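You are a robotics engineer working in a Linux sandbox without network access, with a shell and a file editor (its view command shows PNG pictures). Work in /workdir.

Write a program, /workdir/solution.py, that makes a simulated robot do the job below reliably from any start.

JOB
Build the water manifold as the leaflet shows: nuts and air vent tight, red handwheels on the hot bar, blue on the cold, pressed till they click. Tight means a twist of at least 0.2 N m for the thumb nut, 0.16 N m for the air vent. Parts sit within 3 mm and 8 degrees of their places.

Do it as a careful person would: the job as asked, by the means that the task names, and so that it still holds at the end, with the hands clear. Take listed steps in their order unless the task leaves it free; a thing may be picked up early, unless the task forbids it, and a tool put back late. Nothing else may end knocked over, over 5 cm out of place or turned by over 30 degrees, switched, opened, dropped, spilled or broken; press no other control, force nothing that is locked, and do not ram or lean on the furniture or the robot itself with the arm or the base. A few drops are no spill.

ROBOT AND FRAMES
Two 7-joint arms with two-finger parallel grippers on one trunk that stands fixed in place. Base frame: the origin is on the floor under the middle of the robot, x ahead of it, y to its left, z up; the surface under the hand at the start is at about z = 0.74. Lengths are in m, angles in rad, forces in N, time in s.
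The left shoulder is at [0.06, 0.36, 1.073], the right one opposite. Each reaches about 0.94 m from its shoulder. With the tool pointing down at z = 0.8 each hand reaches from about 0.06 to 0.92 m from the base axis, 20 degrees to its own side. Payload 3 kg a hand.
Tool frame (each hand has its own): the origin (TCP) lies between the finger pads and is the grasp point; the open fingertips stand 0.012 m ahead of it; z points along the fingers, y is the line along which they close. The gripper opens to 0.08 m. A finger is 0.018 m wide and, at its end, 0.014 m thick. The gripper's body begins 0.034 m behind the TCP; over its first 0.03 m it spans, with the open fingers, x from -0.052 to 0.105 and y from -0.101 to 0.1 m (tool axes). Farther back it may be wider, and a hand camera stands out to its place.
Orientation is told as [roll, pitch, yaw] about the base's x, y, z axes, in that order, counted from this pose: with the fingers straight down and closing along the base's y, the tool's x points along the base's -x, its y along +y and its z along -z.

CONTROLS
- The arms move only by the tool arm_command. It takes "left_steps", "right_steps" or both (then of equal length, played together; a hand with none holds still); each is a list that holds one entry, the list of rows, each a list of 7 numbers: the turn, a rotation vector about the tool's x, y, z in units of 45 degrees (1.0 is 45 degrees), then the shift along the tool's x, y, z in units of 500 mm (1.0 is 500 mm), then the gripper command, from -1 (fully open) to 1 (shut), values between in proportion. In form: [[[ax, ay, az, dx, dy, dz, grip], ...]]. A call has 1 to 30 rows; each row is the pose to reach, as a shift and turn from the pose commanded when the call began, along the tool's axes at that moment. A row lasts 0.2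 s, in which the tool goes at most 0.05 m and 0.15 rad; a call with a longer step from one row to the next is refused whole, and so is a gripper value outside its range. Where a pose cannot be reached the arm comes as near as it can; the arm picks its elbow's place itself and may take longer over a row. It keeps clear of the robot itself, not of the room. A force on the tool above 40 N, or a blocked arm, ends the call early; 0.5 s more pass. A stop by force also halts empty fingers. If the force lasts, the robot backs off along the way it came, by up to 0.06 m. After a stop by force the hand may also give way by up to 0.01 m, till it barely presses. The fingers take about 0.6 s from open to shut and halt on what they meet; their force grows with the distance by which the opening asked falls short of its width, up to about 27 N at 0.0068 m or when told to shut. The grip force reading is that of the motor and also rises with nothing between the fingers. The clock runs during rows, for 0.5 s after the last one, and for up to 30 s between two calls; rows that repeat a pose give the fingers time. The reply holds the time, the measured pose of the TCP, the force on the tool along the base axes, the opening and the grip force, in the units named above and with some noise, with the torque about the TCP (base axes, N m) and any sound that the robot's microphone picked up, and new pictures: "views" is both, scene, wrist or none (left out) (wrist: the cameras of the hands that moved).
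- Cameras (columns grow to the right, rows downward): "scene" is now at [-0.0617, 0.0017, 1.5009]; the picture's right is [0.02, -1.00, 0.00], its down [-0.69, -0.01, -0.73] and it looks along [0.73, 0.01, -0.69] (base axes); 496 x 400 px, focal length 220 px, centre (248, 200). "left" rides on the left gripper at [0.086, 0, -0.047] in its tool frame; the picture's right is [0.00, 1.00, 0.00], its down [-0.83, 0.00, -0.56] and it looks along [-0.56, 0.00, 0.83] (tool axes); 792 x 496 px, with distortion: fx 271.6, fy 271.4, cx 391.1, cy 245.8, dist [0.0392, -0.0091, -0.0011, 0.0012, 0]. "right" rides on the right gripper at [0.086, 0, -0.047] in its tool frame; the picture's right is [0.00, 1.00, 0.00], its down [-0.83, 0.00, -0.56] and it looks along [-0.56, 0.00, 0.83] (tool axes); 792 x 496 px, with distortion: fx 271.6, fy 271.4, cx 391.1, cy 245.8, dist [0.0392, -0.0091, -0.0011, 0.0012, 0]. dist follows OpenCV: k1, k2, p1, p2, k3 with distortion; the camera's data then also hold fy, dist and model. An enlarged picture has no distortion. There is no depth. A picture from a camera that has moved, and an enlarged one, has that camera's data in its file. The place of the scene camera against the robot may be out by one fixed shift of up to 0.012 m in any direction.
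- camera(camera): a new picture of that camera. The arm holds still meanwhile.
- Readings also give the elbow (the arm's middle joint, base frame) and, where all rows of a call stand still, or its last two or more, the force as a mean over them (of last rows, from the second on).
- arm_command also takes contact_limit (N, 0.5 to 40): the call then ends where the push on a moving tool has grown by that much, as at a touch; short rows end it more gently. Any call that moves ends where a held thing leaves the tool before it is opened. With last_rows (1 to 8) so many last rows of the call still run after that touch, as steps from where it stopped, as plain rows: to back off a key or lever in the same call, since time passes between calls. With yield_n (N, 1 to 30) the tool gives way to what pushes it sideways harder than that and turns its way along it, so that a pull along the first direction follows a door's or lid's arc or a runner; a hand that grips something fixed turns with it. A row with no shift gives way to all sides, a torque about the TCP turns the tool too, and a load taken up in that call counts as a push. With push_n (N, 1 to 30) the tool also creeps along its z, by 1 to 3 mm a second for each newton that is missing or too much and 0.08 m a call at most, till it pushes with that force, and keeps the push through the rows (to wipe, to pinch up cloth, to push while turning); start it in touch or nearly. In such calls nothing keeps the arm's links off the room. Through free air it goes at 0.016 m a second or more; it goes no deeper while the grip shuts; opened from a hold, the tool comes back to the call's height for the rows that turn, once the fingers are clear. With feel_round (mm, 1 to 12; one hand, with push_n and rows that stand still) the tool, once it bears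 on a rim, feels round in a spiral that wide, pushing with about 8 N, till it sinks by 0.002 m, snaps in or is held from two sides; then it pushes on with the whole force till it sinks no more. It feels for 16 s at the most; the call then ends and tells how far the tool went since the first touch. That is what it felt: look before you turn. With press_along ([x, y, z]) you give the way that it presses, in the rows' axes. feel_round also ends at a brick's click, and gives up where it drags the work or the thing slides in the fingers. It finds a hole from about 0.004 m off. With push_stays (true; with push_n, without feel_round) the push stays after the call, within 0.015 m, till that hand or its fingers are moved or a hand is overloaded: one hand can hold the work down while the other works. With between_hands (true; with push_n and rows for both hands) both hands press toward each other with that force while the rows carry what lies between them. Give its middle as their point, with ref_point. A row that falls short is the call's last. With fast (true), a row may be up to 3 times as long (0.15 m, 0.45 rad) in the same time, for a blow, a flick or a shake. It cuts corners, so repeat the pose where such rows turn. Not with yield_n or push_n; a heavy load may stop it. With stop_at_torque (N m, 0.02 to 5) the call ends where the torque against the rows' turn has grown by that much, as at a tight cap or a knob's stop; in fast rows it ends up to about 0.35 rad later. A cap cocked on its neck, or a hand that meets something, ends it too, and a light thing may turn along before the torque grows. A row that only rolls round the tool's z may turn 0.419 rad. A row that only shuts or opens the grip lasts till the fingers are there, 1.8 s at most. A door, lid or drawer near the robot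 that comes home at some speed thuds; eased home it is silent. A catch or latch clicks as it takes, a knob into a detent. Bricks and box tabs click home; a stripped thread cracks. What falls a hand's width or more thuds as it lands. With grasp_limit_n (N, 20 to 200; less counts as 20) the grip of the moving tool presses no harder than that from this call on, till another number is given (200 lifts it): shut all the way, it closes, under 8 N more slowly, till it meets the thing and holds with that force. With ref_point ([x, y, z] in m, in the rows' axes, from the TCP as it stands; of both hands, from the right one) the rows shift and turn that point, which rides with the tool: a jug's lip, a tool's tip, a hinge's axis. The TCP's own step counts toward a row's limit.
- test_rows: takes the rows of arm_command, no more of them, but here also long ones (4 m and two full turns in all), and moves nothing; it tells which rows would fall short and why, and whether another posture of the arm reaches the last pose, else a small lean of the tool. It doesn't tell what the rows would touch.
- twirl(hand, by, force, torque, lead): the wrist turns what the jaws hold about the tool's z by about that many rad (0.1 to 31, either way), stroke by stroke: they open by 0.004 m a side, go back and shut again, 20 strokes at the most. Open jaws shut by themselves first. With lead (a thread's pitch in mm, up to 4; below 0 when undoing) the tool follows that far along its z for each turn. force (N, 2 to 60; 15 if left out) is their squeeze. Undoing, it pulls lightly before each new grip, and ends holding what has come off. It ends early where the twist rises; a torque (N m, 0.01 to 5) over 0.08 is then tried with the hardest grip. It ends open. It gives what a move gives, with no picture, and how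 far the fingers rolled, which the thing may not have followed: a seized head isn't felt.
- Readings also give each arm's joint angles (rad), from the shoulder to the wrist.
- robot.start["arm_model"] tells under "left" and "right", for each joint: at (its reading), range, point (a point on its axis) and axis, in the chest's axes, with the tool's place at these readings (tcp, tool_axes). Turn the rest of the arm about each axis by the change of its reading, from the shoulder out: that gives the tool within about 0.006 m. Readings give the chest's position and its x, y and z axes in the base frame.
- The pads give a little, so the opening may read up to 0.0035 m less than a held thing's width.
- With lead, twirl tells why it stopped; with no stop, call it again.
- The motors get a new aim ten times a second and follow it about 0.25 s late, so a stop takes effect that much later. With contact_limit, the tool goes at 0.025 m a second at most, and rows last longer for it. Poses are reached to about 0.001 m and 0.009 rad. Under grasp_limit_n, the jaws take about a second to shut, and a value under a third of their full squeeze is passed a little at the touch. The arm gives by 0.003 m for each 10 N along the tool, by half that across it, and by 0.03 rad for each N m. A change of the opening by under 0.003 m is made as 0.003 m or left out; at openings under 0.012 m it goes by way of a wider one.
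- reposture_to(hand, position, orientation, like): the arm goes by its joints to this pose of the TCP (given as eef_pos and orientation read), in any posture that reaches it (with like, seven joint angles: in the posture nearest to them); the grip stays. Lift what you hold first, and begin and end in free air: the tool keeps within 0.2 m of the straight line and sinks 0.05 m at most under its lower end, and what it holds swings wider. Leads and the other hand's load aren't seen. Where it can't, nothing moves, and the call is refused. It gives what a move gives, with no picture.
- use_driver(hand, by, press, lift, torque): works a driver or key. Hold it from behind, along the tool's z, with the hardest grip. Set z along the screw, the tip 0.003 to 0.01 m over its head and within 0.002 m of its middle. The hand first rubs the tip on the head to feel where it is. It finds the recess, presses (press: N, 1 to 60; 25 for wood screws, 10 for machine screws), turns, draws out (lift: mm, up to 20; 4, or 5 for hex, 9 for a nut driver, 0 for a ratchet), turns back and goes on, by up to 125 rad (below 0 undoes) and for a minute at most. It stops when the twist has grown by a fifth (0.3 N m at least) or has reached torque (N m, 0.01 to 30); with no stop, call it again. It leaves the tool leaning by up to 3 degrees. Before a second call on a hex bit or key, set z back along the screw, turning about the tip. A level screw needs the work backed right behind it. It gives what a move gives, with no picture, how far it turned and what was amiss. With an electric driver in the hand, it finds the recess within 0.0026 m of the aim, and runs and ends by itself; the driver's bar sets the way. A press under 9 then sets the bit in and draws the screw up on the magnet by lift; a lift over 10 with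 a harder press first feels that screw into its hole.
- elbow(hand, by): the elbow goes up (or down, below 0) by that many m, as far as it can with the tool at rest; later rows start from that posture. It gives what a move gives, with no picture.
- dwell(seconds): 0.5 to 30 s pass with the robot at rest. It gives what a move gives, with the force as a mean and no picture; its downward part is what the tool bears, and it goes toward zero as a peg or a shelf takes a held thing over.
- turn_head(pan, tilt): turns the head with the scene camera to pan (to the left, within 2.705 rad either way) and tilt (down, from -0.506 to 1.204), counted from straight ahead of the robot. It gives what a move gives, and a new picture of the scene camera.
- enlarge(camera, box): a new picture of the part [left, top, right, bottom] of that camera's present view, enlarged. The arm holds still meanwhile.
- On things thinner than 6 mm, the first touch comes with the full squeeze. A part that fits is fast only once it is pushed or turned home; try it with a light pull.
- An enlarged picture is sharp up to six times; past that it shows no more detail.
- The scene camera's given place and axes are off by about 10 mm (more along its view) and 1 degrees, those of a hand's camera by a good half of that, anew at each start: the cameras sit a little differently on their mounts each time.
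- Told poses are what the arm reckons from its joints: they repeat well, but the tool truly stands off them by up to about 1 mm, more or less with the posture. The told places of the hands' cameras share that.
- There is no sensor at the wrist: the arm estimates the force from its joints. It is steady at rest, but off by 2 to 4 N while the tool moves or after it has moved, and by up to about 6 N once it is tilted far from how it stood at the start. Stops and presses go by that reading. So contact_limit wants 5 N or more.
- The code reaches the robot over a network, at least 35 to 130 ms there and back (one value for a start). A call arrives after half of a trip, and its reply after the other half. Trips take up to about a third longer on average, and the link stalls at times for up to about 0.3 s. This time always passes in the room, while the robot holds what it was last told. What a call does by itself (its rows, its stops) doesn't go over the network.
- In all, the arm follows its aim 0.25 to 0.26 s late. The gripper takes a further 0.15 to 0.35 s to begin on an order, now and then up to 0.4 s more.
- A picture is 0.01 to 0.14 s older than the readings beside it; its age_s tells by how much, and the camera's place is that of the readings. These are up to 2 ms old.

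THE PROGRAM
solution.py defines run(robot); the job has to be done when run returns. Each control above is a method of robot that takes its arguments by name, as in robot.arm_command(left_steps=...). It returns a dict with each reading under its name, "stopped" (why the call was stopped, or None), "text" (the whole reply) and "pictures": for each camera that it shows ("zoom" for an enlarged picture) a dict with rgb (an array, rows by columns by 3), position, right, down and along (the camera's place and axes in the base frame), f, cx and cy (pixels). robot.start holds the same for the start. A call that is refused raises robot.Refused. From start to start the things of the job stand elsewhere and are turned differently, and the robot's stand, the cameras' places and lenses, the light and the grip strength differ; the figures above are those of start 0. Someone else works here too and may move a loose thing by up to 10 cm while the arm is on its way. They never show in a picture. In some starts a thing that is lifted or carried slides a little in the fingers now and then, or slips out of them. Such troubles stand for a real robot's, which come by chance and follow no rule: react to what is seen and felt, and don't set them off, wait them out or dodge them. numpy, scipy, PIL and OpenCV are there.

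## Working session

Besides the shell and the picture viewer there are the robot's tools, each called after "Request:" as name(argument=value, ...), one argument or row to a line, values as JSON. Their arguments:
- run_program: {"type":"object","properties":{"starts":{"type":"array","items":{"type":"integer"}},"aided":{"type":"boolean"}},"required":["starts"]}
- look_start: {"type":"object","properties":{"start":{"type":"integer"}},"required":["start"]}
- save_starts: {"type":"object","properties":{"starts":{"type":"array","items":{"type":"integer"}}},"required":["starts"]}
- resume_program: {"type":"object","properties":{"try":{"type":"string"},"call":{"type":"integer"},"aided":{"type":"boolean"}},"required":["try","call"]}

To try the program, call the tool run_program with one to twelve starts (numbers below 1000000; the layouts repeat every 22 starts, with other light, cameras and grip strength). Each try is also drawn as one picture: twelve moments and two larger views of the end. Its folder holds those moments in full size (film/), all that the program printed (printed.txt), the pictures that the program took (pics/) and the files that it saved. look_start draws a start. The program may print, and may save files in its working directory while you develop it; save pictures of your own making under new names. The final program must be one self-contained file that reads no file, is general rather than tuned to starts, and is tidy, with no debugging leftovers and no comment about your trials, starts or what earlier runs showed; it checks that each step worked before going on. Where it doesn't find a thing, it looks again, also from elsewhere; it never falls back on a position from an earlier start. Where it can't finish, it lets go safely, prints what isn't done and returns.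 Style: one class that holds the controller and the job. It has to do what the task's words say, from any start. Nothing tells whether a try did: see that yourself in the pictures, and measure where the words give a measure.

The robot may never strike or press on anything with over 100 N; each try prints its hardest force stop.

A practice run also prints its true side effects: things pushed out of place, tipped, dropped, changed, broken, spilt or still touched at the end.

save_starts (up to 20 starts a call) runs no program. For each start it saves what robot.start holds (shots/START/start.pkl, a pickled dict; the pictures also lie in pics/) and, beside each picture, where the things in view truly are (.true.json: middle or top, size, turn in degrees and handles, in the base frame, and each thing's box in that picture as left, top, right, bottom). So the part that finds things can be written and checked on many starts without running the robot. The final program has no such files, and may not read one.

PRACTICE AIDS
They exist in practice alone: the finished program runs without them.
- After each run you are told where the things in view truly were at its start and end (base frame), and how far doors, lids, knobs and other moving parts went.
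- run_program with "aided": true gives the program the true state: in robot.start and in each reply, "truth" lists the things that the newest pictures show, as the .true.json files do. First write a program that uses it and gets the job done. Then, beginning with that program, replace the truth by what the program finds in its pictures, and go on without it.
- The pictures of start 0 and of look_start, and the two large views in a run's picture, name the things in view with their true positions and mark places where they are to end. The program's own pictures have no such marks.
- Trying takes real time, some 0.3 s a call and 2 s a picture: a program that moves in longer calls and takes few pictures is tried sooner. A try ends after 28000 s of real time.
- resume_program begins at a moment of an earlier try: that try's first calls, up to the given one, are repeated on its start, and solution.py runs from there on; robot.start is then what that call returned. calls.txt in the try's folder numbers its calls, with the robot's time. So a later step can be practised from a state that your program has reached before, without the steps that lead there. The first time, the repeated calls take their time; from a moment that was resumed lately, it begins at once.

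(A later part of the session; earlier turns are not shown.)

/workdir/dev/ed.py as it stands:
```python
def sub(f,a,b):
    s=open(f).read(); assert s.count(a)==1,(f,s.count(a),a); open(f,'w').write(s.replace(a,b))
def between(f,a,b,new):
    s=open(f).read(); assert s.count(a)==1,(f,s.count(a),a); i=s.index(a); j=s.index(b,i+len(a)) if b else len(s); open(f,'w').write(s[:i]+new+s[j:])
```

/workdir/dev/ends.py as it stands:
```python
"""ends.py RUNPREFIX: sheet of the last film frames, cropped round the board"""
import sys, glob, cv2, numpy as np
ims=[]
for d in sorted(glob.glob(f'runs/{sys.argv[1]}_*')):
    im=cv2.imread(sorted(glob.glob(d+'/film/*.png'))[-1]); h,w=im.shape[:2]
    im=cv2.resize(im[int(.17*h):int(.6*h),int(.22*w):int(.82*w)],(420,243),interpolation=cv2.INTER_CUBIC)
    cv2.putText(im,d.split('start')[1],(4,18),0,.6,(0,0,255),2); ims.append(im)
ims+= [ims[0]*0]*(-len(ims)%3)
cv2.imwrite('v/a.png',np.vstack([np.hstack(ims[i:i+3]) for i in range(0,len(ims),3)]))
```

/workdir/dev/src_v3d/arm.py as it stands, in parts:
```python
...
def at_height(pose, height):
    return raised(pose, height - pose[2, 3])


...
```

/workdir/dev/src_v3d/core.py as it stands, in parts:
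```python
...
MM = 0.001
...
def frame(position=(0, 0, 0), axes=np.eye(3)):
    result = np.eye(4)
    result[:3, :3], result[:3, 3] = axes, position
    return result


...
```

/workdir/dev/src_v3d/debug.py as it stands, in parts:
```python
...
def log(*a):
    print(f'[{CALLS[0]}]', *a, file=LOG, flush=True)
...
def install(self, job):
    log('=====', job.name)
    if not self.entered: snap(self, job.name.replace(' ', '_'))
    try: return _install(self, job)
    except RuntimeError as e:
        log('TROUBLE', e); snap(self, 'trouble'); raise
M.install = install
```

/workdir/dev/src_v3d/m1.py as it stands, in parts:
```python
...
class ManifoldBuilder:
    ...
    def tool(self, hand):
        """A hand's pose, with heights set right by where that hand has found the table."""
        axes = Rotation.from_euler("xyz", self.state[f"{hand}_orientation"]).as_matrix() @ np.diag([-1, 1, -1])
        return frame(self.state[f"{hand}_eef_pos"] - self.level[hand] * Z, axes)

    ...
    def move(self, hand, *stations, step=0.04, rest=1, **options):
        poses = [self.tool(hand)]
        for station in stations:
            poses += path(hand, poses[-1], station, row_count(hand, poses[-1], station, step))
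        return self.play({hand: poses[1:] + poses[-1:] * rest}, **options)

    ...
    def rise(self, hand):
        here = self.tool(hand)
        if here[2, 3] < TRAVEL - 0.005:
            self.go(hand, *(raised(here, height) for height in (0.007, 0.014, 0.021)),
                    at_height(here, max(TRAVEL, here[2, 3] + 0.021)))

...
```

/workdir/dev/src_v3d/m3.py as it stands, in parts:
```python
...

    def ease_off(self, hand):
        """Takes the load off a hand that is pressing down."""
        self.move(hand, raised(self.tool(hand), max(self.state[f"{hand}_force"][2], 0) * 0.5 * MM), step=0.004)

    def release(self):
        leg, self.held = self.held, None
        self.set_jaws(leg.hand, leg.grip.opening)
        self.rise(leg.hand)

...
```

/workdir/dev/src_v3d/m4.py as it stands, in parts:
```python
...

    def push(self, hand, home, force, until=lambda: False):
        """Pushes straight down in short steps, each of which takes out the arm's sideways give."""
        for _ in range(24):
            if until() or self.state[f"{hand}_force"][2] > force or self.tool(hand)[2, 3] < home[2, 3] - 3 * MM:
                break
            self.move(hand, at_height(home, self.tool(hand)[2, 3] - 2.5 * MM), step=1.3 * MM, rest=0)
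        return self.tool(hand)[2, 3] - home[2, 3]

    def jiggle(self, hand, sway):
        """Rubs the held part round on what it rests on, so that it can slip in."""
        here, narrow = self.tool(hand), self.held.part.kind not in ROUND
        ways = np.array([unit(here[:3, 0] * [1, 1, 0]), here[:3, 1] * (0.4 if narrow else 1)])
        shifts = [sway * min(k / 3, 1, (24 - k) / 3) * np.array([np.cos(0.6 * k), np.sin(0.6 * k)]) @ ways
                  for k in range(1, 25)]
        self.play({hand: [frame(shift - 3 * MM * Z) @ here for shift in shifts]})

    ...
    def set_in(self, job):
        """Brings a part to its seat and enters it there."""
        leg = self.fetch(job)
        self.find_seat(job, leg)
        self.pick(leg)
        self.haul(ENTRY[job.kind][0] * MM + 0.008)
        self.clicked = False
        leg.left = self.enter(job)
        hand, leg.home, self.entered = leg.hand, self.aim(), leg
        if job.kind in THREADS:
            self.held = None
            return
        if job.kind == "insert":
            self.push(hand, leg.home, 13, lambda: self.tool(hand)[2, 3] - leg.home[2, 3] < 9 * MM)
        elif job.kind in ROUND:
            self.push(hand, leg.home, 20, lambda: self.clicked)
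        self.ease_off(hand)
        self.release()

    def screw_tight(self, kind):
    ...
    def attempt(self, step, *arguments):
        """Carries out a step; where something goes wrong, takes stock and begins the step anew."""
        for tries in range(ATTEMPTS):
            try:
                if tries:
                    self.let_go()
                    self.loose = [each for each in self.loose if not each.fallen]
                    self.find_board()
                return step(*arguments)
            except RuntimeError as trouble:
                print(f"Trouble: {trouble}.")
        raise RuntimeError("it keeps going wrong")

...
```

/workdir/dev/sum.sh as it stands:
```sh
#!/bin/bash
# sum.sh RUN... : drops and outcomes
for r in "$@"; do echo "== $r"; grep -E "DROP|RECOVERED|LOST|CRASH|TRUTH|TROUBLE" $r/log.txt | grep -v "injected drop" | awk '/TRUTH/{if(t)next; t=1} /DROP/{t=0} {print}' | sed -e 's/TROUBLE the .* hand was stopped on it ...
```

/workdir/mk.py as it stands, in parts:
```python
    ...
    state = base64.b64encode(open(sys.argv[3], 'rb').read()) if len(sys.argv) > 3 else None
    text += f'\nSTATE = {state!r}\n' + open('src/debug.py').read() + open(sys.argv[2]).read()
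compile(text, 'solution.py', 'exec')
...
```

```bash
cd /workdir && cat > dev/chk.py <<'E'
"""chk.py RUNPREFIX: per start, what was heard and felt for each fastening"""
import re,glob,sys,collections
for f in sorted(glob.glob(f'runs/{sys.argv[1]}_*/log.txt')):
    job=None; heard=collections.defaultdict(list); left={}; tight=collections.Counter()
    for l in open(f):
        if '=====' in l: job=l.split('===== ')[1].strip()
        m=re.search(r'heard: ([a-z ,]+)',l)
        if m: heard[job].append(m.group(1).strip())
        if 'rose to the torque' in l: tight[job]+=1
        m=re.search(r'> press \D+? (-?[\d.]+)',l)
        if m: left[job]=float(m.group(1))
    wheels=sum(any('snap' in h for h in v) for j,v in heard.items() if j and 'handwheel' in j)
    other={j:v for j,v in heard.items() if not(j and 'handwheel' in j and v==['snap'])}
    print(f.split('/')[1],'clicks',wheels,'tight',list(tight.values()),'left',[v for j,v in left.items()],other)
E
python3 dev/chk.py 032; grep -h twirl runs/032_start112/log.txt | cut -c1-420 | sed -n '3,4p;9,10p'
```

```text
032_start112 clicks 6 tight [2, 2, 2] left [-0.3, 0.3, 0.0, -0.1, 0.0, 0.0, -0.1, -0.1, -0.1, -0.4] {}
032_start113 clicks 6 tight [1, 2, 2] left [0.3, 1.2, 0.8, 0.4, 0.2, 0.2, 0.3, 0.2, 0.3, 0.7] {}
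032_start114 clicks 6 tight [2, 1, 2] left [0.3, 0.3, 0.5, 0.2, 0.3, 0.3, 0.3, 0.3, 0.3] {'right red handwheel': ['snap stopped in row']}
032_start115 clicks 6 tight [1, 1, 2] left [-0.4, -0.0, 0.4, -0.1, -0.1, -0.1, -0.1, -0.2, -0.1] {}
032_start116 clicks 6 tight [1, 1, 2] left [-0.3, 0.6, 0.7, 0.1, -0.1, 0.0, -0.3, -0.3, -0.1] {'left red handwheel': ['snap stops so far'], 'middle red handwheel': ['snap stops so far'], 'right red handwheel': ['snap stops so far'], 'left blue handwheel': ['snap stops so far'], 'middle blue handwheel': ['snap stops so far'], 'right blue handwheel': ['snap stops so far']}
032_start117 clicks 6 tight [1, 1, 2] left [-0.6, 0.7, 0.8, -0.4, -0.3, -0.6, -0.4, -0.6, -0.6, 0.5] {}
032_start118 clicks 6 tight [1, 2, 2] left [0.3, 0.6, 1.1, 0.1, 0.2, 0.4, 0.2, 0.4, 0.5] {}
032_start119 clicks 6 tight [1, 1, 2] left [0.0, -0.9, -0.9, -0.1, -0.1, -0.1, 0.0, 0.1, -0.1] {}
032_start120 clicks 6 tight [2, 2, 2] left [0.3, -0.0, 0.2, 0.6, 0.5, 0.5, 0.5, 0.5, 0.5, -0.4] {}
032_start121 clicks 6 tight [1, 1, 2] left [-0.1, 0.5, 0.7, -0.2, -0.1, 0.0, -0.2, -0.2, -0.1] {'left red handwheel': ['snap stops so far'], 'middle red handwheel': ['snap stops so far'], 'right red handwheel': ['snap stops so far'], 'left blue handwheel': ['snap stops so far'], 'middle blue handwheel': ['snap stops so far'], 'right blue handwheel': ['snap stops so far']}
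032_start122 clicks 6 tight [2, 2, 2] left [-0.1, 0.2, 0.4, 0.1, -0.1, -0.1, -0.0, -0.1, -0.0] {}
032_start123 clicks 6 tight [1, 2, 2] left [0.5, 0.1, 0.3, 0.4, 0.4, 0.7, 0.4, 0.5, 0.6] {}
[188] twirl left {'hand': 'left', 'by': 31, 'force': 28, 'torque': 0.3, 'lead': 1.25} pos [0.7026 0.169  0.8211] w 0.0408 g 0.1 F [-0.4, -0.8, 0.1] T [0.19, 0.02, 0.03] | fingers rolled: 5.445 strokes: 4 stopped: the twist at the wrist rose to the torque asked for
[189] twirl left {'hand': 'left', 'by': 1.5, 'force': 28, 'torque': 0.3, 'lead': 1.25} pos [0.7029 0.1693 0.8211] w 0.0408 g 0.1 F [-0.1, -0.9, 0.3] T [0.1, 0.05, 0.05] | fingers rolled: 0.035 strokes: 2 stopped: the twist at the wrist rose to the torque asked for
[224] twirl right {'hand': 'right', 'by': 1.5, 'force': 28, 'torque': 0.3, 'lead': 1.25} pos [ 0.7047 -0.0404  0.82  ] w 0.0398 g 0.0 F [-0.1, -0.7, -0.2] T [-0.07, 0.04, -0.09] | fingers rolled: 0.035 strokes: 2 stopped: the twist at the wrist rose to the torque asked for
[253] twirl right {'hand': 'right', 'by': 31, 'force': 28, 'torque': 0.26, 'lead': 1.25} pos [ 0.7547 -0.0863  0.8289] w 0.0424 g 0.1 F [0.5, -1.3, 0.7] T [0.07, 0.08, -0.05] | fingers rolled: 18.675 strokes: 8 stopped: the twist at the wrist rose to the torque asked for
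```

```bash
cd /workdir && for s in 113 115 116 117 119 121; do echo == $s; grep -h twirl runs/032_start$s/log.txt | sed -E "s/twirl (left|right) \{'hand': '[a-z]*', 'by': ([0-9.]*), 'force': 28, 'torque': ([0-9.]*).*pos \[ *[-0-9.]+ +[-0-9.]+ +([0-9.]+) *\].* T \[[^,]*,[^,]*, ([^]]*)\] \|/\1 by \2 z \4 Tz \5/; s/the twist at the wrist rose to the torque asked for/TORQUE/; s/fingers rolled/rolled/" | grep -B1 "by 1.5" | grep -v '^--' | cut -c1-170; done
```

```text
== 113
[199] left by 31 z 0.8205 Tz 0.03 rolled: 5.445 strokes: 4 stopped: TORQUE
[200] left by 1.5 z 0.8205 Tz -0.21 rolled: 1.501 strokes: 3
[231] right by 31 z 0.8191 Tz 0.03 rolled: 3.351 strokes: 5 stopped: TORQUE
[232] right by 1.5 z 0.8193 Tz -0.17 rolled: 1.047 strokes: 4 stopped: TORQUE
[284] right by 31 z 0.8284 Tz -0.19 rolled: 18.675 strokes: 8 stopped: TORQUE
[285] right by 1.5 z 0.8285 Tz -0.15 rolled: 0.0 strokes: 2 stopped: TORQUE
== 115
[199] left by 31 z 0.8201 Tz 0.04 rolled: 5.445 strokes: 4 stopped: TORQUE
[200] left by 1.5 z 0.8201 Tz -0.07 rolled: 1.501 strokes: 4
[232] right by 31 z 0.8202 Tz 0.04 rolled: 1.518 strokes: 3 stopped: TORQUE
[233] right by 1.5 z 0.8196 Tz 0.1 rolled: 1.501 strokes: 2
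[258] right by 31 z 0.8282 Tz 0.05 rolled: 18.675 strokes: 8 stopped: TORQUE
[259] right by 1.5 z 0.8281 Tz 0.14 rolled: 0.017 strokes: 2 stopped: TORQUE
== 116
[210] left by 31 z 0.8215 Tz -0.04 rolled: 5.445 strokes: 4 stopped: TORQUE
[211] left by 1.5 z 0.8216 Tz -0.09 rolled: 1.501 strokes: 2
[246] right by 31 z 0.8215 Tz -0.07 rolled: 2.566 strokes: 5 stopped: TORQUE
[247] right by 1.5 z 0.8216 Tz 0.08 rolled: 1.501 strokes: 2
[272] right by 31 z 0.8293 Tz -0.07 rolled: 18.675 strokes: 8 stopped: TORQUE
[273] right by 1.5 z 0.8292 Tz -0.08 rolled: 0.0 strokes: 2 stopped: TORQUE
== 117
[218] left by 31 z 0.8203 Tz 0.04 rolled: 6.353 strokes: 5 stopped: TORQUE
[219] left by 1.5 z 0.8198 Tz -0.01 rolled: 1.501 strokes: 4
[253] right by 31 z 0.8209 Tz 0.0 rolled: 3.578 strokes: 7 stopped: TORQUE
[254] right by 1.5 z 0.821 Tz 0.11 rolled: 1.501 strokes: 2
[281] right by 31 z 0.8294 Tz 0.23 rolled: 18.675 strokes: 8 stopped: TORQUE
[282] right by 1.5 z 0.8295 Tz 0.19 rolled: 0.017 strokes: 2 stopped: TORQUE
== 119
[198] left by 31 z 0.8205 Tz 0.2 rolled: 5.445 strokes: 4 stopped: TORQUE
[199] left by 1.5 z 0.8204 Tz 0.36 rolled: 1.501 strokes: 2
[229] right by 31 z 0.8201 Tz -0.01 rolled: 1.518 strokes: 3 stopped: TORQUE
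[230] right by 1.5 z 0.8204 Tz -0.11 rolled: 1.501 strokes: 4
[273] right by 31 z 0.8342 Tz 0.0 rolled: 18.675 strokes: 8 stopped: TORQUE
[274] right by 1.5 z 0.8344 Tz -0.05 rolled: 0.035 strokes: 2 stopped: TORQUE
== 121
[252] left by 31 z 0.8218 Tz -0.23 rolled: 5.445 strokes: 4 stopped: TORQUE
[253] left by 1.5 z 0.8221 Tz -0.06 rolled: 1.501 strokes: 2
[287] right by 31 z 0.8204 Tz -0.09 rolled: 3.979 strokes: 7 stopped: TORQUE
[288] right by 1.5 z 0.8206 Tz -0.01 rolled: 1.501 strokes: 4
[319] right by 31 z 0.829 Tz -0.1 rolled: 18.675 strokes: 8 stopped: TORQUE
[320] right by 1.5 z 0.8289 Tz -0.11 rolled: 0.035 strokes: 2 stopped: TORQUE
```

```bash
cd /workdir && python3 - <<'E'
exec(open('dev/ed.py').read())
between('src/m3.py','    def ease_off(self, hand):','    def release(self):','''    def ease_off(self, hand, sideways=(0, 0)):
        """Takes the load off a hand that is pressing down, and pulling sideways by so much."""
        back = np.r_[np.negative(sideways), max(self.state[f"{hand}_force"][2], 0) * 0.5 * MM]
        self.move(hand, frame(back) @ self.tool(hand), step=0.004)

''')
between('src/m4.py','    def push(self, hand, home','    def jiggle(self','''    def push(self, hand, home, force, until):
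        """Pushes straight down in short steps that take out the arm's sideways give; gives the height left."""
        sideways = np.zeros(2)
        for _ in range(24):
            if until() or self.state[f"{hand}_force"][2] > force or self.tool(hand)[2, 3] < home[2, 3] - 3 * MM:
                break
            self.move(hand, at_height(home, self.tool(hand)[2, 3] - 2.5 * MM), step=1.3 * MM, rest=0)
            sideways += (home - self.tool(hand))[:2, 3]
        left = self.tool(hand)[2, 3] - home[2, 3]
        self.ease_off(hand, sideways)
        return left

''')
sub('src/m4.py','''lambda: self.clicked)
        self.ease_off(hand)
        self.release()''','''lambda: self.clicked)
        else:
            self.ease_off(hand)
        self.release()''')
sub('src/m4.py','''lambda: self.clicked)
        self.ease_off(hand)
        self.rise(hand)''','''lambda: self.clicked)
        self.rise(hand)''')
E
cat dev/ed.py; sed -n '/def ease_off/,/def release/p' src/m3.py; sed -n '/def push/,/def jiggle/p;/def set_in/,/def screw/p' src/m4.py; grep -h -A3 "'contact_limit': 6" runs/032_start112/log.txt | head -4 | cut -c1-420
```

```text
def sub(f,a,b):
    s=open(f).read(); assert s.count(a)==1,(f,s.count(a),a); open(f,'w').write(s.replace(a,b))
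def between(f,a,b,new):
    s=open(f).read(); assert s.count(a)==1,(f,s.count(a),a); i=s.index(a); j=s.index(b,i+len(a)) if b else len(s); open(f,'w').write(s[:i]+new+s[j:])
    def ease_off(self, hand, sideways=(0, 0)):
        """Takes the load off a hand that is pressing down, and pulling sideways by so much."""
        back = np.r_[np.negative(sideways), max(self.state[f"{hand}_force"][2], 0) * 0.5 * MM]
        self.move(hand, frame(back) @ self.tool(hand), step=0.004)

    def release(self):
    def push(self, hand, home, force, until):
        """Pushes straight down in short steps that take out the arm's sideways give; gives the height left."""
        sideways = np.zeros(2)
        for _ in range(24):
            if until() or self.state[f"{hand}_force"][2] > force or self.tool(hand)[2, 3] < home[2, 3] - 3 * MM:
                break
            self.move(hand, at_height(home, self.tool(hand)[2, 3] - 2.5 * MM), step=1.3 * MM, rest=0)
            sideways += (home - self.tool(hand))[:2, 3]
        left = self.tool(hand)[2, 3] - home[2, 3]
        self.ease_off(hand, sideways)
        return left

    def jiggle(self, hand, sway):
    def set_in(self, job):
        """Brings a part to its seat and enters it there."""
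        leg = self.fetch(job)
        self.find_seat(job, leg)
        self.pick(leg)
        self.haul(ENTRY[job.kind][0] * MM + 0.008)
        self.clicked = False
        leg.left = self.enter(job)
        hand, leg.home, self.entered = leg.hand, self.aim(), leg
        if job.kind in THREADS:
            self.held = None
            return
        if job.kind == "insert":
            self.push(hand, leg.home, 13, lambda: self.tool(hand)[2, 3] - leg.home[2, 3] < 9 * MM)
        elif job.kind in ROUND:
            self.push(hand, leg.home, 20, lambda: self.clicked)
        else:
            self.ease_off(hand)
        self.release()

    def screw_tight(self, kind):
[161] arm_command right {'contact_limit': 6} pos [ 0.6155 -0.1996  0.7548] w 0.0258 g 25.2 F [0.4, -0.7, 1.4] T [-0.01, 0.12, -0.01] | stopped in row 10 (right hand): the force on the tool changed by as much as was asked; the commanded pose now lies on the row's line, as far along as the tool got
[161] > lower 0.3
[162] arm_command right {} pos [ 0.6155 -0.1996  0.7548] w 0.0418 g 0.1 F [0.3, -0.8, 1.7] T [-0.01, 0.11, 0.0] | 
[163] arm_command right {} pos [ 0.6157 -0.1996  0.9002] w 0.0418 g 0.0 F [-0.7, -0.2, 0.4] T [-0.17, 0.14, -0.06] | 
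```

```bash
cd /workdir && sed -i 's/except RuntimeError as trouble:/except Exception as trouble:/' src/m4.py && python3 - <<'E'
exec(open('dev/ed.py').read())
sub('src/debug.py','''    except RuntimeError as e:
        log('TROUBLE', e); snap''','''    except Exception as e:
        if not isinstance(e, RuntimeError): log('CRASH', traceback.format_exc()[-900:].replace('\\n', ' / '))
        log('TROUBLE', e); snap''')
E
python3 mk.py dev dev/d_inj_bars.py; grep -n "except" src/*.py
```

```text
src/debug.py:77:    except Exception as e:
src/m1.py:63:        except self.robot.Refused as refusal:
src/m4.py:180:            except Exception as trouble:
src/m4.py:202:            except Exception as trouble:
src/m4.py:213:        except Exception as trouble:
```

Request:
run_program(
  starts=[7,3],
  aided=true,
)

```text
start 7: the program ran to its end; ended at 482 s after 211 calls; force stops 0; side effects: none; picture: runs/033_start7/film.png
truly, at the start (base frame, m): manifold mounting board middle [0.793, 0.041, 0.782], turned -91.0 degrees; hot manifold bar middle [0.827, 0.28, 0.763], turned -4.0 degrees; valve insert middle [0.78, 0.467, 0.763], turned -73.0 degrees; valve insert middle [0.794, 0.419, 0.763], turned -73.0 degrees; valve insert middle [0.808, 0.372, 0.763], turned -73.0 degrees; cold manifold bar middle [0.739, -0.181, 0.763], turned 2.0 degrees; valve insert middle [0.828, 0.482, 0.763], turned -73.0 degrees; valve insert middle [0.842, 0.434, 0.763], turned -73.0 degrees; valve insert middle [0.856, 0.386, 0.763], turned -73.0 degrees; clamp bar middle [0.72, 0.42, 0.749], turned 0.0 degrees; clamp bar middle [0.65, 0.459, 0.749], turned 7.0 degrees; red handwheel middle [0.884, -0.286, 0.748], turned -98.0 degrees; red handwheel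 middle [0.734, -0.308, 0.748], turned -93.0 degrees; red handwheel middle [0.818, -0.395, 0.748], turned -75.0 degrees; blue handwheel middle [0.81, -0.261, 0.748], turned -84.0 degrees; blue handwheel middle [0.886, -0.344, 0.748], turned -96.0 degrees
truly, at the end (base frame, m): manifold mounting board middle [0.704, 0.042, 0.782], turned -89.0 degrees; hot manifold bar middle [0.745, 0.042, 0.787], turned -89.0 degrees; valve insert middle [0.78, 0.467, 0.763], turned -73.0 degrees; valve insert middle [0.794, 0.419, 0.763], turned -73.0 degrees; valve insert middle [0.808, 0.372, 0.763], turned -73.0 degrees; cold manifold bar middle [0.645, 0.041, 0.787], turned -89.0 degrees; valve insert middle [0.828, 0.482, 0.763], turned -73.0 degrees; valve insert middle [0.842, 0.434, 0.763], turned -73.0 degrees; valve insert middle [0.856, 0.386, 0.763], turned -73.0 degrees; clamp bar middle [0.703, 0.163, 0.797], turned -89.0 degrees; clamp bar middle [0.698, 0.272, 0.749], turned 101.0 degrees; red handwheel middle [0.884, -0.286, 0.748], turned -98.0 degrees; red handwheel middle [0.734, -0.308, 0.748], turned -93.0 degrees; red handwheel middle [0.818, -0.395, 0.748], turned -75.0 degrees; blue handwheel middle [0.81, -0.261, 0.748], turned -84.0 degrees; blue handwheel middle [0.886, -0.344, 0.748], turned -96.0 degrees
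Trouble: injected drop.
Trouble: injected drop.
Trouble: injected drop.

start 3: the program ran to its end; ended at 575 s after 235 calls; force stops 0; side effects: none; picture: runs/033_start3/film.png
truly, at the start (base frame, m): manifold mounting board middle [0.799, 0.05, 0.782], turned -80.0 degrees; hot manifold bar middle [0.791, 0.282, 0.763], turned 3.0 degrees; valve insert middle [0.815, 0.489, 0.763], turned -105.0 degrees; valve insert middle [0.803, 0.441, 0.763], turned -105.0 degrees; valve insert middle [0.79, 0.392, 0.763], turned -105.0 degrees; cold manifold bar middle [0.742, -0.182, 0.763], turned -1.0 degrees; valve insert middle [0.863, 0.477, 0.763], turned -105.0 degrees; valve insert middle [0.851, 0.428, 0.763], turned -105.0 degrees; valve insert middle [0.838, 0.38, 0.763], turned -105.0 degrees; clamp bar middle [0.708, 0.408, 0.749], turned -2.0 degrees; clamp bar middle [0.62, 0.459, 0.749], turned -10.0 degrees; red handwheel middle [0.848, -0.256, 0.748], turned -56.0 degrees; red handwheel middle [0.764, -0.32, 0.748], turned -122.0 degrees; red handwheel middle [0.91, -0.31, 0.748], turned -62.0 degrees; blue handwheel middle [0.775, -0.255, 0.748], turned -79.0 degrees; blue handwheel middle [0.853, -0.337, 0.748], turned -81.0 degrees
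truly, at the end (base frame, m): manifold mounting board middle [0.703, 0.059, 0.782], turned -92.0 degrees; hot manifold bar middle [0.743, 0.057, 0.787], turned -92.0 degrees; valve insert middle [0.815, 0.489, 0.763], turned -105.0 degrees; valve insert middle [0.803, 0.441, 0.763], turned -105.0 degrees; valve insert middle [0.79, 0.392, 0.763], turned -105.0 degrees; cold manifold bar middle [0.643, 0.061, 0.787], turned -92.0 degrees; valve insert middle [0.863, 0.477, 0.763], turned -105.0 degrees; valve insert middle [0.851, 0.428, 0.763], turned -105.0 degrees; valve insert middle [0.838, 0.38, 0.763], turned -105.0 degrees; clamp bar middle [0.706, 0.181, 0.797], turned -92.0 degrees; clamp bar middle [0.708, 0.254, 0.749], turned 93.0 degrees; red handwheel middle [0.848, -0.256, 0.748], turned -56.0 degrees; red handwheel middle [0.764, -0.32, 0.748], turned -122.0 degrees; red handwheel middle [0.91, -0.31, 0.748], turned -62.0 degrees; blue handwheel middle [0.775, -0.255, 0.748], turned -79.0 degrees; blue handwheel middle [0.853, -0.337, 0.748], turned -81.0 degrees
Trouble: injected drop.
Trouble: injected drop.
Trouble: injected drop.
```

Request:
run_program(
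  starts=[0,5,6,9,12,14,16,19],
  aided=true,
)

```text
start 0: the program ran to its end; ended at 478 s after 213 calls; force stops 0; side effects: none; picture: runs/034_start0/film.png
truly, at the start (base frame, m): manifold mounting board middle [0.727, 0.059, 0.782], turned -87.0 degrees; hot manifold bar middle [0.748, 0.29, 0.763], turned -2.0 degrees; valve insert middle [0.788, 0.486, 0.763], turned -60.0 degrees; valve insert middle [0.813, 0.443, 0.763], turned -60.0 degrees; valve insert middle [0.838, 0.4, 0.763], turned -60.0 degrees; cold manifold bar middle [0.756, -0.173, 0.763], turned 2.0 degrees; valve insert middle [0.832, 0.511, 0.763], turned -60.0 degrees; valve insert middle [0.857, 0.468, 0.763], turned -60.0 degrees; valve insert middle [0.882, 0.425, 0.763], turned -60.0 degrees; clamp bar middle [0.716, 0.425, 0.749], turned 4.0 degrees; clamp bar middle [0.632, 0.439, 0.749], turned 3.0 degrees; red handwheel middle [0.905, -0.268, 0.748], turned -106.0 degrees; red handwheel middle [0.749, -0.308, 0.748], turned -79.0 degrees; red handwheel middle [0.845, -0.399, 0.748], turned -104.0 degrees; blue handwheel middle [0.773, -0.247, 0.748], turned -90.0 degrees; blue handwheel middle [0.819, -0.33, 0.748], turned -80.0 degrees
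truly, at the end (base frame, m): manifold mounting board middle [0.704, 0.057, 0.782], turned -89.0 degrees; hot manifold bar middle [0.744, 0.058, 0.787], turned -89.0 degrees; valve insert middle [0.788, 0.486, 0.763], turned -60.0 degrees; valve insert middle [0.813, 0.443, 0.763], turned -60.0 degrees; valve insert middle [0.838, 0.4, 0.763], turned -60.0 degrees; cold manifold bar middle [0.644, 0.056, 0.787], turned -89.0 degrees; valve insert middle [0.832, 0.511, 0.763], turned -60.0 degrees; valve insert middle [0.857, 0.468, 0.763], turned -60.0 degrees; valve insert middle [0.882, 0.425, 0.763], turned -60.0 degrees; clamp bar middle [0.714, 0.425, 0.749], turned 3.0 degrees; clamp bar middle [0.702, 0.179, 0.797], turned -90.0 degrees; red handwheel middle [0.905, -0.268, 0.748], turned -106.0 degrees; red handwheel middle [0.749, -0.308, 0.748], turned -79.0 degrees; red handwheel middle [0.845, -0.399, 0.748], turned -104.0 degrees; blue handwheel middle [0.773, -0.247, 0.748], turned -90.0 degrees; blue handwheel middle [0.819, -0.33, 0.748], turned -80.0 degrees
Trouble: injected drop.
Trouble: injected drop.
Trouble: injected drop.

start 5: the program ran to its end; ended at 1639 s after 393 calls; force stops 0; side effects: none; picture: runs/034_start5/film.png
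truly, at the start (base frame, m): manifold mounting board middle [0.72, 0.061, 0.782], turned -87.0 degrees; hot manifold bar middle [0.772, 0.297, 0.763], turned 2.0 degrees; valve insert middle [0.84, 0.5, 0.763], turned -117.0 degrees; valve insert middle [0.817, 0.455, 0.763], turned -117.0 degrees; valve insert middle [0.794, 0.411, 0.763], turned -117.0 degrees; cold manifold bar middle [0.73, -0.167, 0.763], turned -4.0 degrees; valve insert middle [0.884, 0.477, 0.763], turned -117.0 degrees; valve insert middle [0.861, 0.432, 0.763], turned -117.0 degrees; valve insert middle [0.838, 0.388, 0.763], turned -117.0 degrees; clamp bar middle [0.711, 0.422, 0.749], turned 4.0 degrees; clamp bar middle [0.65, 0.443, 0.749], turned -1.0 degrees; red handwheel middle [0.918, -0.276, 0.748], turned -62.0 degrees; red handwheel middle [0.718, -0.311, 0.748], turned -66.0 degrees; red handwheel middle [0.908, -0.343, 0.748], turned -109.0 degrees; blue handwheel middle [0.787, -0.24, 0.748], turned -91.0 degrees; blue handwheel middle [0.845, -0.312, 0.748], turned -83.0 degrees
truly, at the end (base frame, m): manifold mounting board middle [0.704, 0.06, 0.782], turned -89.0 degrees; hot manifold bar middle [0.745, 0.06, 0.787], turned -89.0 degrees; valve insert middle [0.84, 0.5, 0.763], turned -117.0 degrees; valve insert middle [0.817, 0.455, 0.763], turned -117.0 degrees; valve insert middle [0.794, 0.411, 0.763], turned -117.0 degrees; cold manifold bar middle [0.645, 0.059, 0.787], turned -89.0 degrees; valve insert middle [0.884, 0.477, 0.763], turned -117.0 degrees; valve insert middle [0.861, 0.432, 0.763], turned -117.0 degrees; valve insert middle [0.838, 0.388, 0.763], turned -117.0 degrees; clamp bar middle [0.702, 0.182, 0.797], turned -89.0 degrees; clamp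 bar middle [0.673, 0.29, 0.752], turned 73.0 degrees; red handwheel middle [0.918, -0.276, 0.748], turned -62.0 degrees; red handwheel middle [0.718, -0.311, 0.748], turned -66.0 degrees; red handwheel middle [0.908, -0.343, 0.748], turned -109.0 degrees; blue handwheel middle [0.787, -0.24, 0.748], turned -91.0 degrees; blue handwheel middle [0.845, -0.312, 0.748], turned -83.0 degrees
Trouble: injected drop.
Trouble: no hot bar is to be seen.
Trouble: injected drop.
Trouble: injected drop.

start 6: the program ran to its end; ended at 920 s after 245 calls; force stops 0; side effects: none; picture: runs/034_start6/film.png
truly, at the start (base frame, m): manifold mounting board middle [0.757, 0.048, 0.782], turned -95.0 degrees; hot manifold bar middle [0.735, 0.296, 0.763], turned 3.0 degrees; valve insert middle [0.826, 0.485, 0.763], turned -79.0 degrees; valve insert middle [0.835, 0.436, 0.763], turned -79.0 degrees; valve insert middle [0.845, 0.387, 0.763], turned -79.0 degrees; cold manifold bar middle [0.729, -0.19, 0.763], turned -1.0 degrees; valve insert middle [0.875, 0.494, 0.763], turned -79.0 degrees; valve insert middle [0.884, 0.445, 0.763], turned -79.0 degrees; valve insert middle [0.894, 0.396, 0.763], turned -79.0 degrees; clamp bar middle [0.755, 0.472, 0.749], turned -11.0 degrees; clamp bar middle [0.621, 0.426, 0.749], turned -3.0 degrees; red handwheel middle [0.832, -0.258, 0.748], turned -98.0 degrees; red handwheel middle [0.772, -0.315, 0.748], turned -77.0 degrees; red handwheel middle [0.828, -0.403, 0.748], turned -75.0 degrees; blue handwheel middle [0.766, -0.262, 0.748], turned -92.0 degrees; blue handwheel middle [0.92, -0.295, 0.748], turned -107.0 degrees
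truly, at the end (base frame, m): manifold mounting board middle [0.704, 0.052, 0.782], turned -90.0 degrees; hot manifold bar middle [0.793, 0.28, 0.765], turned 0.0 degrees; valve insert middle [0.826, 0.485, 0.763], turned -79.0 degrees; valve insert middle [0.835, 0.436, 0.763], turned -79.0 degrees; valve insert middle [0.845, 0.387, 0.763], turned -79.0 degrees; cold manifold bar middle [0.712, -0.185, 0.763], turned -1.0 degrees; valve insert middle [0.875, 0.494, 0.763], turned -79.0 degrees; valve insert middle [0.884, 0.445, 0.763], turned -79.0 degrees; valve insert middle [0.894, 0.396, 0.763], turned -79.0 degrees; clamp bar middle [0.76, 0.476, 0.749], turned -9.0 degrees; clamp bar middle [0.621, 0.426, 0.749], turned -3.0 degrees; red handwheel middle [0.832, -0.258, 0.748], turned -98.0 degrees; red handwheel middle [0.772, -0.315, 0.748], turned -77.0 degrees; red handwheel middle [0.828, -0.403, 0.748], turned -75.0 degrees; blue handwheel middle [0.766, -0.262, 0.748], turned -92.0 degrees; blue handwheel middle [0.92, -0.295, 0.748], turned -107.0 degrees
Trouble: injected drop.
Trouble: no hot bar is to be seen.
Trouble: the hot bar has moved.

start 9: the program ran to its end; ended at 625 s after 253 calls; force stops 0; side effects: none; picture: runs/034_start9/film.png
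truly, at the start (base frame, m): manifold mounting board middle [0.76, 0.047, 0.782], turned -99.0 degrees; hot manifold bar middle [0.758, 0.285, 0.763], turned 3.0 degrees; valve insert middle [0.812, 0.515, 0.763], turned -87.0 degrees; valve insert middle [0.815, 0.465, 0.763], turned -87.0 degrees; valve insert middle [0.817, 0.415, 0.763], turned -87.0 degrees; cold manifold bar middle [0.752, -0.184, 0.763], turned 2.0 degrees; valve insert middle [0.862, 0.518, 0.763], turned -87.0 degrees; valve insert middle [0.865, 0.468, 0.763], turned -87.0 degrees; valve insert middle [0.867, 0.418, 0.763], turned -87.0 degrees; clamp bar middle [0.718, 0.43, 0.749], turned -9.0 degrees; clamp bar middle [0.608, 0.451, 0.749], turned -12.0 degrees; red handwheel middle [0.819, -0.258, 0.748], turned -108.0 degrees; red handwheel middle [0.743, -0.326, 0.748], turned -91.0 degrees; red handwheel middle [0.911, -0.412, 0.748], turned -61.0 degrees; blue handwheel middle [0.743, -0.252, 0.748], turned -89.0 degrees; blue handwheel middle [0.897, -0.318, 0.748], turned -86.0 degrees
truly, at the end (base frame, m): manifold mounting board middle [0.703, 0.053, 0.782], turned -90.0 degrees; hot manifold bar middle [0.744, 0.053, 0.787], turned -90.0 degrees; valve insert middle [0.812, 0.515, 0.763], turned -87.0 degrees; valve insert middle [0.815, 0.465, 0.763], turned -87.0 degrees; valve insert middle [0.817, 0.415, 0.763], turned -87.0 degrees; cold manifold bar middle [0.643, 0.054, 0.787], turned -90.0 degrees; valve insert middle [0.862, 0.518, 0.763], turned -87.0 degrees; valve insert middle [0.865, 0.468, 0.763], turned -87.0 degrees; valve insert middle [0.867, 0.418, 0.763], turned -87.0 degrees; clamp bar middle [0.703, 0.175, 0.797], turned -91.0 degrees; clamp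 bar middle [0.687, 0.272, 0.749], turned -71.0 degrees; red handwheel middle [0.819, -0.258, 0.748], turned -108.0 degrees; red handwheel middle [0.743, -0.326, 0.748], turned -91.0 degrees; red handwheel middle [0.911, -0.412, 0.748], turned -61.0 degrees; blue handwheel middle [0.743, -0.252, 0.748], turned -89.0 degrees; blue handwheel middle [0.897, -0.318, 0.748], turned -86.0 degrees
Trouble: injected drop.
Trouble: injected drop.
Trouble: injected drop.
Trouble: the clamp is not where it was.

start 12: the program ran to its end; ended at 461 s after 154 calls; force stops 0; side effects: none; picture: runs/034_start12/film.png
truly, at the start (base frame, m): manifold mounting board middle [0.762, 0.042, 0.782], turned -91.0 degrees; hot manifold bar middle [0.819, 0.276, 0.763], turned -8.0 degrees; valve insert middle [0.783, 0.505, 0.763], turned -91.0 degrees; valve insert middle [0.782, 0.455, 0.763], turned -91.0 degrees; valve insert middle [0.781, 0.405, 0.763], turned -91.0 degrees; cold manifold bar middle [0.802, -0.174, 0.763], turned 2.0 degrees; valve insert middle [0.833, 0.504, 0.763], turned -91.0 degrees; valve insert middle [0.832, 0.454, 0.763], turned -91.0 degrees; valve insert middle [0.831, 0.404, 0.763], turned -91.0 degrees; clamp bar middle [0.72, 0.425, 0.749], turned -5.0 degrees; clamp bar middle [0.593, 0.414, 0.749], turned 4.0 degrees; red handwheel middle [0.922, -0.255, 0.748], turned -126.0 degrees; red handwheel middle [0.832, -0.254, 0.748], turned -122.0 degrees; red handwheel middle [0.889, -0.324, 0.748], turned -61.0 degrees; blue handwheel middle [0.763, -0.284, 0.748], turned -110.0 degrees; blue handwheel middle [0.945, -0.313, 0.748], turned -85.0 degrees
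truly, at the end (base frame, m): manifold mounting board middle [0.704, 0.044, 0.782], turned -89.0 degrees; hot manifold bar middle [0.809, 0.264, 0.765], turned 0.0 degrees; valve insert middle [0.784, 0.506, 0.763], turned -91.0 degrees; valve insert middle [0.783, 0.456, 0.763], turned -91.0 degrees; valve insert middle [0.783, 0.407, 0.763], turned -92.0 degrees; cold manifold bar middle [0.802, -0.174, 0.763], turned 2.0 degrees; valve insert middle [0.834, 0.505, 0.763], turned -91.0 degrees; valve insert middle [0.833, 0.454, 0.763], turned -91.0 degrees; valve insert middle [0.831, 0.404, 0.763], turned -91.0 degrees; clamp bar middle [0.719, 0.426, 0.749], turned -5.0 degrees; clamp bar middle [0.593, 0.414, 0.749], turned 4.0 degrees; red handwheel middle [0.922, -0.255, 0.748], turned -126.0 degrees; red handwheel middle [0.832, -0.254, 0.748], turned -122.0 degrees; red handwheel middle [0.889, -0.324, 0.748], turned -61.0 degrees; blue handwheel middle [0.763, -0.284, 0.748], turned -110.0 degrees; blue handwheel middle [0.945, -0.313, 0.748], turned -85.0 degrees
Trouble: injected drop.
Trouble: the hot bar is not where it was.
Trouble: the hot bar is not where it was.

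start 14: the program ran to its end; ended at 674 s after 268 calls; force stops 1, the hardest at 40 N; side effects: none; picture: runs/034_start14/film.png
truly, at the start (base frame, m): manifold mounting board middle [0.746, 0.057, 0.782], turned -80.0 degrees; hot manifold bar middle [0.739, 0.293, 0.763], turned -4.0 degrees; valve insert middle [0.783, 0.483, 0.763], turned -87.0 degrees; valve insert middle [0.785, 0.433, 0.763], turned -87.0 degrees; valve insert middle [0.787, 0.383, 0.763], turned -87.0 degrees; cold manifold bar middle [0.761, -0.175, 0.763], turned 2.0 degrees; valve insert middle [0.833, 0.485, 0.763], turned -87.0 degrees; valve insert middle [0.835, 0.435, 0.763], turned -87.0 degrees; valve insert middle [0.837, 0.385, 0.763], turned -87.0 degrees; clamp bar middle [0.714, 0.428, 0.749], turned 2.0 degrees; clamp bar middle [0.654, 0.419, 0.749], turned -6.0 degrees; red handwheel middle [0.838, -0.248, 0.748], turned -82.0 degrees; red handwheel middle [0.698, -0.361, 0.748], turned -67.0 degrees; red handwheel middle [0.912, -0.332, 0.748], turned -108.0 degrees; blue handwheel middle [0.757, -0.258, 0.748], turned -111.0 degrees; blue handwheel middle [0.802, -0.321, 0.748], turned -79.0 degrees
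truly, at the end (base frame, m): manifold mounting board middle [0.701, 0.05, 0.782], turned -88.0 degrees; hot manifold bar middle [0.741, 0.05, 0.787], turned -88.0 degrees; valve insert middle [0.783, 0.482, 0.763], turned -87.0 degrees; valve insert middle [0.785, 0.433, 0.763], turned -87.0 degrees; valve insert middle [0.788, 0.383, 0.763], turned -87.0 degrees; cold manifold bar middle [0.642, 0.047, 0.787], turned -88.0 degrees; valve insert middle [0.833, 0.485, 0.763], turned -87.0 degrees; valve insert middle [0.835, 0.435, 0.763], turned -87.0 degrees; valve insert middle [0.837, 0.385, 0.763], turned -87.0 degrees; clamp bar middle [0.697, 0.171, 0.797], turned -88.0 degrees; clamp bar middle [0.663, 0.303, 0.749], turned 101.0 degrees; red handwheel middle [0.838, -0.248, 0.748], turned -82.0 degrees; red handwheel middle [0.698, -0.361, 0.748], turned -67.0 degrees; red handwheel middle [0.912, -0.332, 0.748], turned -108.0 degrees; blue handwheel middle [0.757, -0.258, 0.748], turned -111.0 degrees; blue handwheel middle [0.802, -0.321, 0.748], turned -79.0 degrees
Trouble: injected drop.
Trouble: injected drop.
Trouble: the cold bar is not where it was.
Trouble: injected drop.

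start 16: the program ran to its end; ended at 430 s after 139 calls; force stops 0; side effects: none; picture: runs/034_start16/film.png
truly, at the start (base frame, m): manifold mounting board middle [0.768, 0.053, 0.782], turned -95.0 degrees; hot manifold bar middle [0.792, 0.291, 0.763], turned -2.0 degrees; valve insert middle [0.847, 0.494, 0.763], turned -113.0 degrees; valve insert middle [0.827, 0.448, 0.763], turned -113.0 degrees; valve insert middle [0.807, 0.402, 0.763], turned -113.0 degrees; cold manifold bar middle [0.792, -0.167, 0.763], turned 1.0 degrees; valve insert middle [0.893, 0.474, 0.763], turned -113.0 degrees; valve insert middle [0.873, 0.428, 0.763], turned -113.0 degrees; valve insert middle [0.853, 0.382, 0.763], turned -113.0 degrees; clamp bar middle [0.706, 0.419, 0.749], turned 2.0 degrees; clamp bar middle [0.615, 0.455, 0.749], turned -10.0 degrees; red handwheel middle [0.916, -0.259, 0.748], turned -56.0 degrees; red handwheel middle [0.659, -0.255, 0.748], turned -112.0 degrees; red handwheel middle [0.916, -0.375, 0.748], turned -129.0 degrees; blue handwheel middle [0.725, -0.229, 0.748], turned -78.0 degrees; blue handwheel middle [0.71, -0.369, 0.748], turned -88.0 degrees
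truly, at the end (base frame, m): manifold mounting board middle [0.704, 0.056, 0.782], turned -90.0 degrees; hot manifold bar middle [0.768, 0.22, 0.8], turned -99.0 degrees; valve insert middle [0.847, 0.494, 0.763], turned -113.0 degrees; valve insert middle [0.827, 0.448, 0.763], turned -113.0 degrees; valve insert middle [0.807, 0.402, 0.763], turned -113.0 degrees; cold manifold bar middle [0.809, -0.153, 0.763], turned 0.0 degrees; valve insert middle [0.893, 0.474, 0.763], turned -113.0 degrees; valve insert middle [0.873, 0.428, 0.763], turned -113.0 degrees; valve insert middle [0.853, 0.382, 0.763], turned -113.0 degrees; clamp bar middle [0.706, 0.419, 0.749], turned 2.0 degrees; clamp bar middle [0.615, 0.455, 0.749], turned -10.0 degrees; red handwheel middle [0.916, -0.259, 0.748], turned -56.0 degrees; red handwheel middle [0.659, -0.255, 0.748], turned -112.0 degrees; red handwheel middle [0.916, -0.375, 0.748], turned -129.0 degrees; blue handwheel middle [0.725, -0.229, 0.748], turned -78.0 degrees; blue handwheel middle [0.71, -0.369, 0.748], turned -88.0 degrees
Trouble: injected drop.
Trouble: no hand can bring the hot bar to its place.
Trouble: no hand can bring the hot bar to its place.

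start 19: the program ran to its end; ended at 1123 s after 295 calls; force stops 0; side effects: none; picture: runs/034_start19/film.png
truly, at the start (base frame, m): manifold mounting board middle [0.725, 0.053, 0.782], turned -76.0 degrees; hot manifold bar middle [0.812, 0.304, 0.763], turned 0.0 degrees; valve insert middle [0.788, 0.501, 0.763], turned -93.0 degrees; valve insert middle [0.785, 0.451, 0.763], turned -93.0 degrees; valve insert middle [0.782, 0.401, 0.763], turned -93.0 degrees; cold manifold bar middle [0.754, -0.185, 0.763], turned -2.0 degrees; valve insert middle [0.837, 0.498, 0.763], turned -93.0 degrees; valve insert middle [0.835, 0.448, 0.763], turned -93.0 degrees; valve insert middle [0.832, 0.398, 0.763], turned -93.0 degrees; clamp bar middle [0.721, 0.457, 0.749], turned 4.0 degrees; clamp bar middle [0.611, 0.385, 0.749], turned 15.0 degrees; red handwheel middle [0.861, -0.256, 0.748], turned -109.0 degrees; red handwheel middle [0.693, -0.324, 0.748], turned -88.0 degrees; red handwheel middle [0.882, -0.408, 0.748], turned -73.0 degrees; blue handwheel middle [0.763, -0.291, 0.748], turned -80.0 degrees; blue handwheel middle [0.924, -0.249, 0.748], turned -93.0 degrees
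truly, at the end (base frame, m): manifold mounting board middle [0.696, 0.049, 0.782], turned -84.0 degrees; hot manifold bar middle [0.737, 0.054, 0.787], turned -84.0 degrees; valve insert middle [0.788, 0.501, 0.763], turned -93.0 degrees; valve insert middle [0.785, 0.451, 0.763], turned -93.0 degrees; valve insert middle [0.782, 0.401, 0.763], turned -93.0 degrees; cold manifold bar middle [0.607, -0.079, 0.783], turned -16.0 degrees; valve insert middle [0.837, 0.498, 0.763], turned -93.0 degrees; valve insert middle [0.835, 0.448, 0.763], turned -93.0 degrees; valve insert middle [0.832, 0.398, 0.763], turned -93.0 degrees; clamp bar middle [0.721, 0.458, 0.749], turned 4.0 degrees; clamp bar middle [0.611, 0.385, 0.749], turned 15.0 degrees; red handwheel middle [0.861, -0.256, 0.748], turned -109.0 degrees; red handwheel middle [0.693, -0.324, 0.748], turned -88.0 degrees; red handwheel middle [0.882, -0.408, 0.748], turned -73.0 degrees; blue handwheel middle [0.763, -0.291, 0.748], turned -80.0 degrees; blue handwheel middle [0.924, -0.249, 0.748], turned -93.0 degrees
Trouble: the hot bar is not where it was.
Trouble: injected drop.
Trouble: injected drop.
Trouble: no cold bar is to be seen.
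Trouble: no cold bar is to be seen.
```

```bash
cd /workdir && W=120 dev/sum.sh runs/034_* && python3 dev/ends.py 034
```

```text
== runs/034_start0

[90] DROP hot bar 15 30 at [-143.   69.   75.] | [100] TRUTH [([-185.0, 112.0, 23.0], -67.0, 0)] | [123] RECOVERED hot bar
[138] DROP cold bar 16 23 at [ 37. -50.  76.] | [144] TRUTH [([59.0, -62.0, 55.0], -73.0, 16)] | [168] RECOVERED cold bar
[182] DROP clamp 10 23 at [-220.  -19.   62.] | [190] TRUTH [([-250.0, -27.0, 18.0], -31.0, 7)] | [212] RECOVERED left clamp
== runs/034_start12

[75] DROP hot bar 13 31 at [-182.   77.   81.] | [85] TRUTH [([-204.0, 112.0, 35.0], -68.0, 89)] | [123] TROUBLE the hot bar is not where it was | [151] LOST hot bar
== runs/034_start14

[90] DROP hot bar 16 30 at [-124.   68.   76.] | [99] TRUTH [([-170.0, 75.0, 37.0], -79.0, 1)] | [121] RECOVERED hot bar
[135] DROP cold bar 10 23 at [138. -50.  78.] | [141] TRUTH [([224.0, -67.0, 23.0], -9.0, 0)] | [172] TROUBLE the cold bar is not where it was | [220] RECOVERED cold bar
[235] DROP clamp 14 20 at [-105.    0.  108.] | [243] TRUTH [([-238.0, -29.0, 9.0], 101.0, 180)] | [267] RECOVERED left clamp
== runs/034_start16

[90] DROP hot bar 17 30 at [-106.   66.   76.] | [99] TRUTH [([-147.0, 65.0, 60.0], -99.0, 15)] | [124] TROUBLE no hand can bring the hot bar to its place | [138] LOST hot bar
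== runs/034_start19
 | [84] TROUBLE the hot bar is not where it was | [95] TRUTH [([-208.0, 200.0, 23.0], 0.0, 0)]
[132] DROP hot bar 16 30 at [-126.   68.   76.] | [142] TRUTH [([-168.0, 59.0, 59.0], -85.0, 7)] | [163] RECOVERED hot bar
[177] DROP cold bar 11 24 at [154. -59.  76.] | [183] TRUTH [([134.0, -103.0, 43.0], -16.0, 29)] | [237] TROUBLE no cold bar is to be seen | [295] LOST cold bar
== runs/034_start5

[90] DROP hot bar 18 31 at [-108.   66.   77.] | [99] TRUTH [([-140.0, 63.0, 62.0], -98.0, 16)] | [175] TROUBLE no hot bar is to be seen | [273] RECOVERED hot bar
[287] DROP cold bar 7 23 at [172. -51.  75.] | [293] TRUTH [([228.0, -69.0, 24.0], -22.0, 24)] | [335] RECOVERED cold bar
[350] DROP clamp 13 20 at [-125.   -5.  108.] | [358] TRUTH [([-214.0, -28.0, 12.0], 73.0, 90)] | [392] RECOVERED left clamp
== runs/034_start6

[113] DROP hot bar 15 33 at [-183.   70.   76.] | [123] TRUTH [([-210.0, 89.0, 25.0], -60.0, 90)] | [224] TROUBLE no hot bar is to be seen | [244] TROUBLE the hot bar has moved | [244] LOST hot bar
== runs/034_start9

[90] DROP hot bar 18 31 at [-107.   66.   76.] | [99] TRUTH [([-106.0, 44.0, 57.0], -87.0, 30)] | [145] RECOVERED hot bar
[160] DROP cold bar 26 32 at [ 20. -50.  77.] | [166] TRUTH [([53.0, -60.0, 55.0], -90.0, 3)] | [187] RECOVERED cold bar
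[202] DROP clamp 13 22 at [-160.   -0.  108.] | [210] TRUTH [([-202.0, -17.0, 9.0], -71.0, 0)] | [221] TROUBLE the clamp is not where it was | [252] RECOVERED left clamp
```

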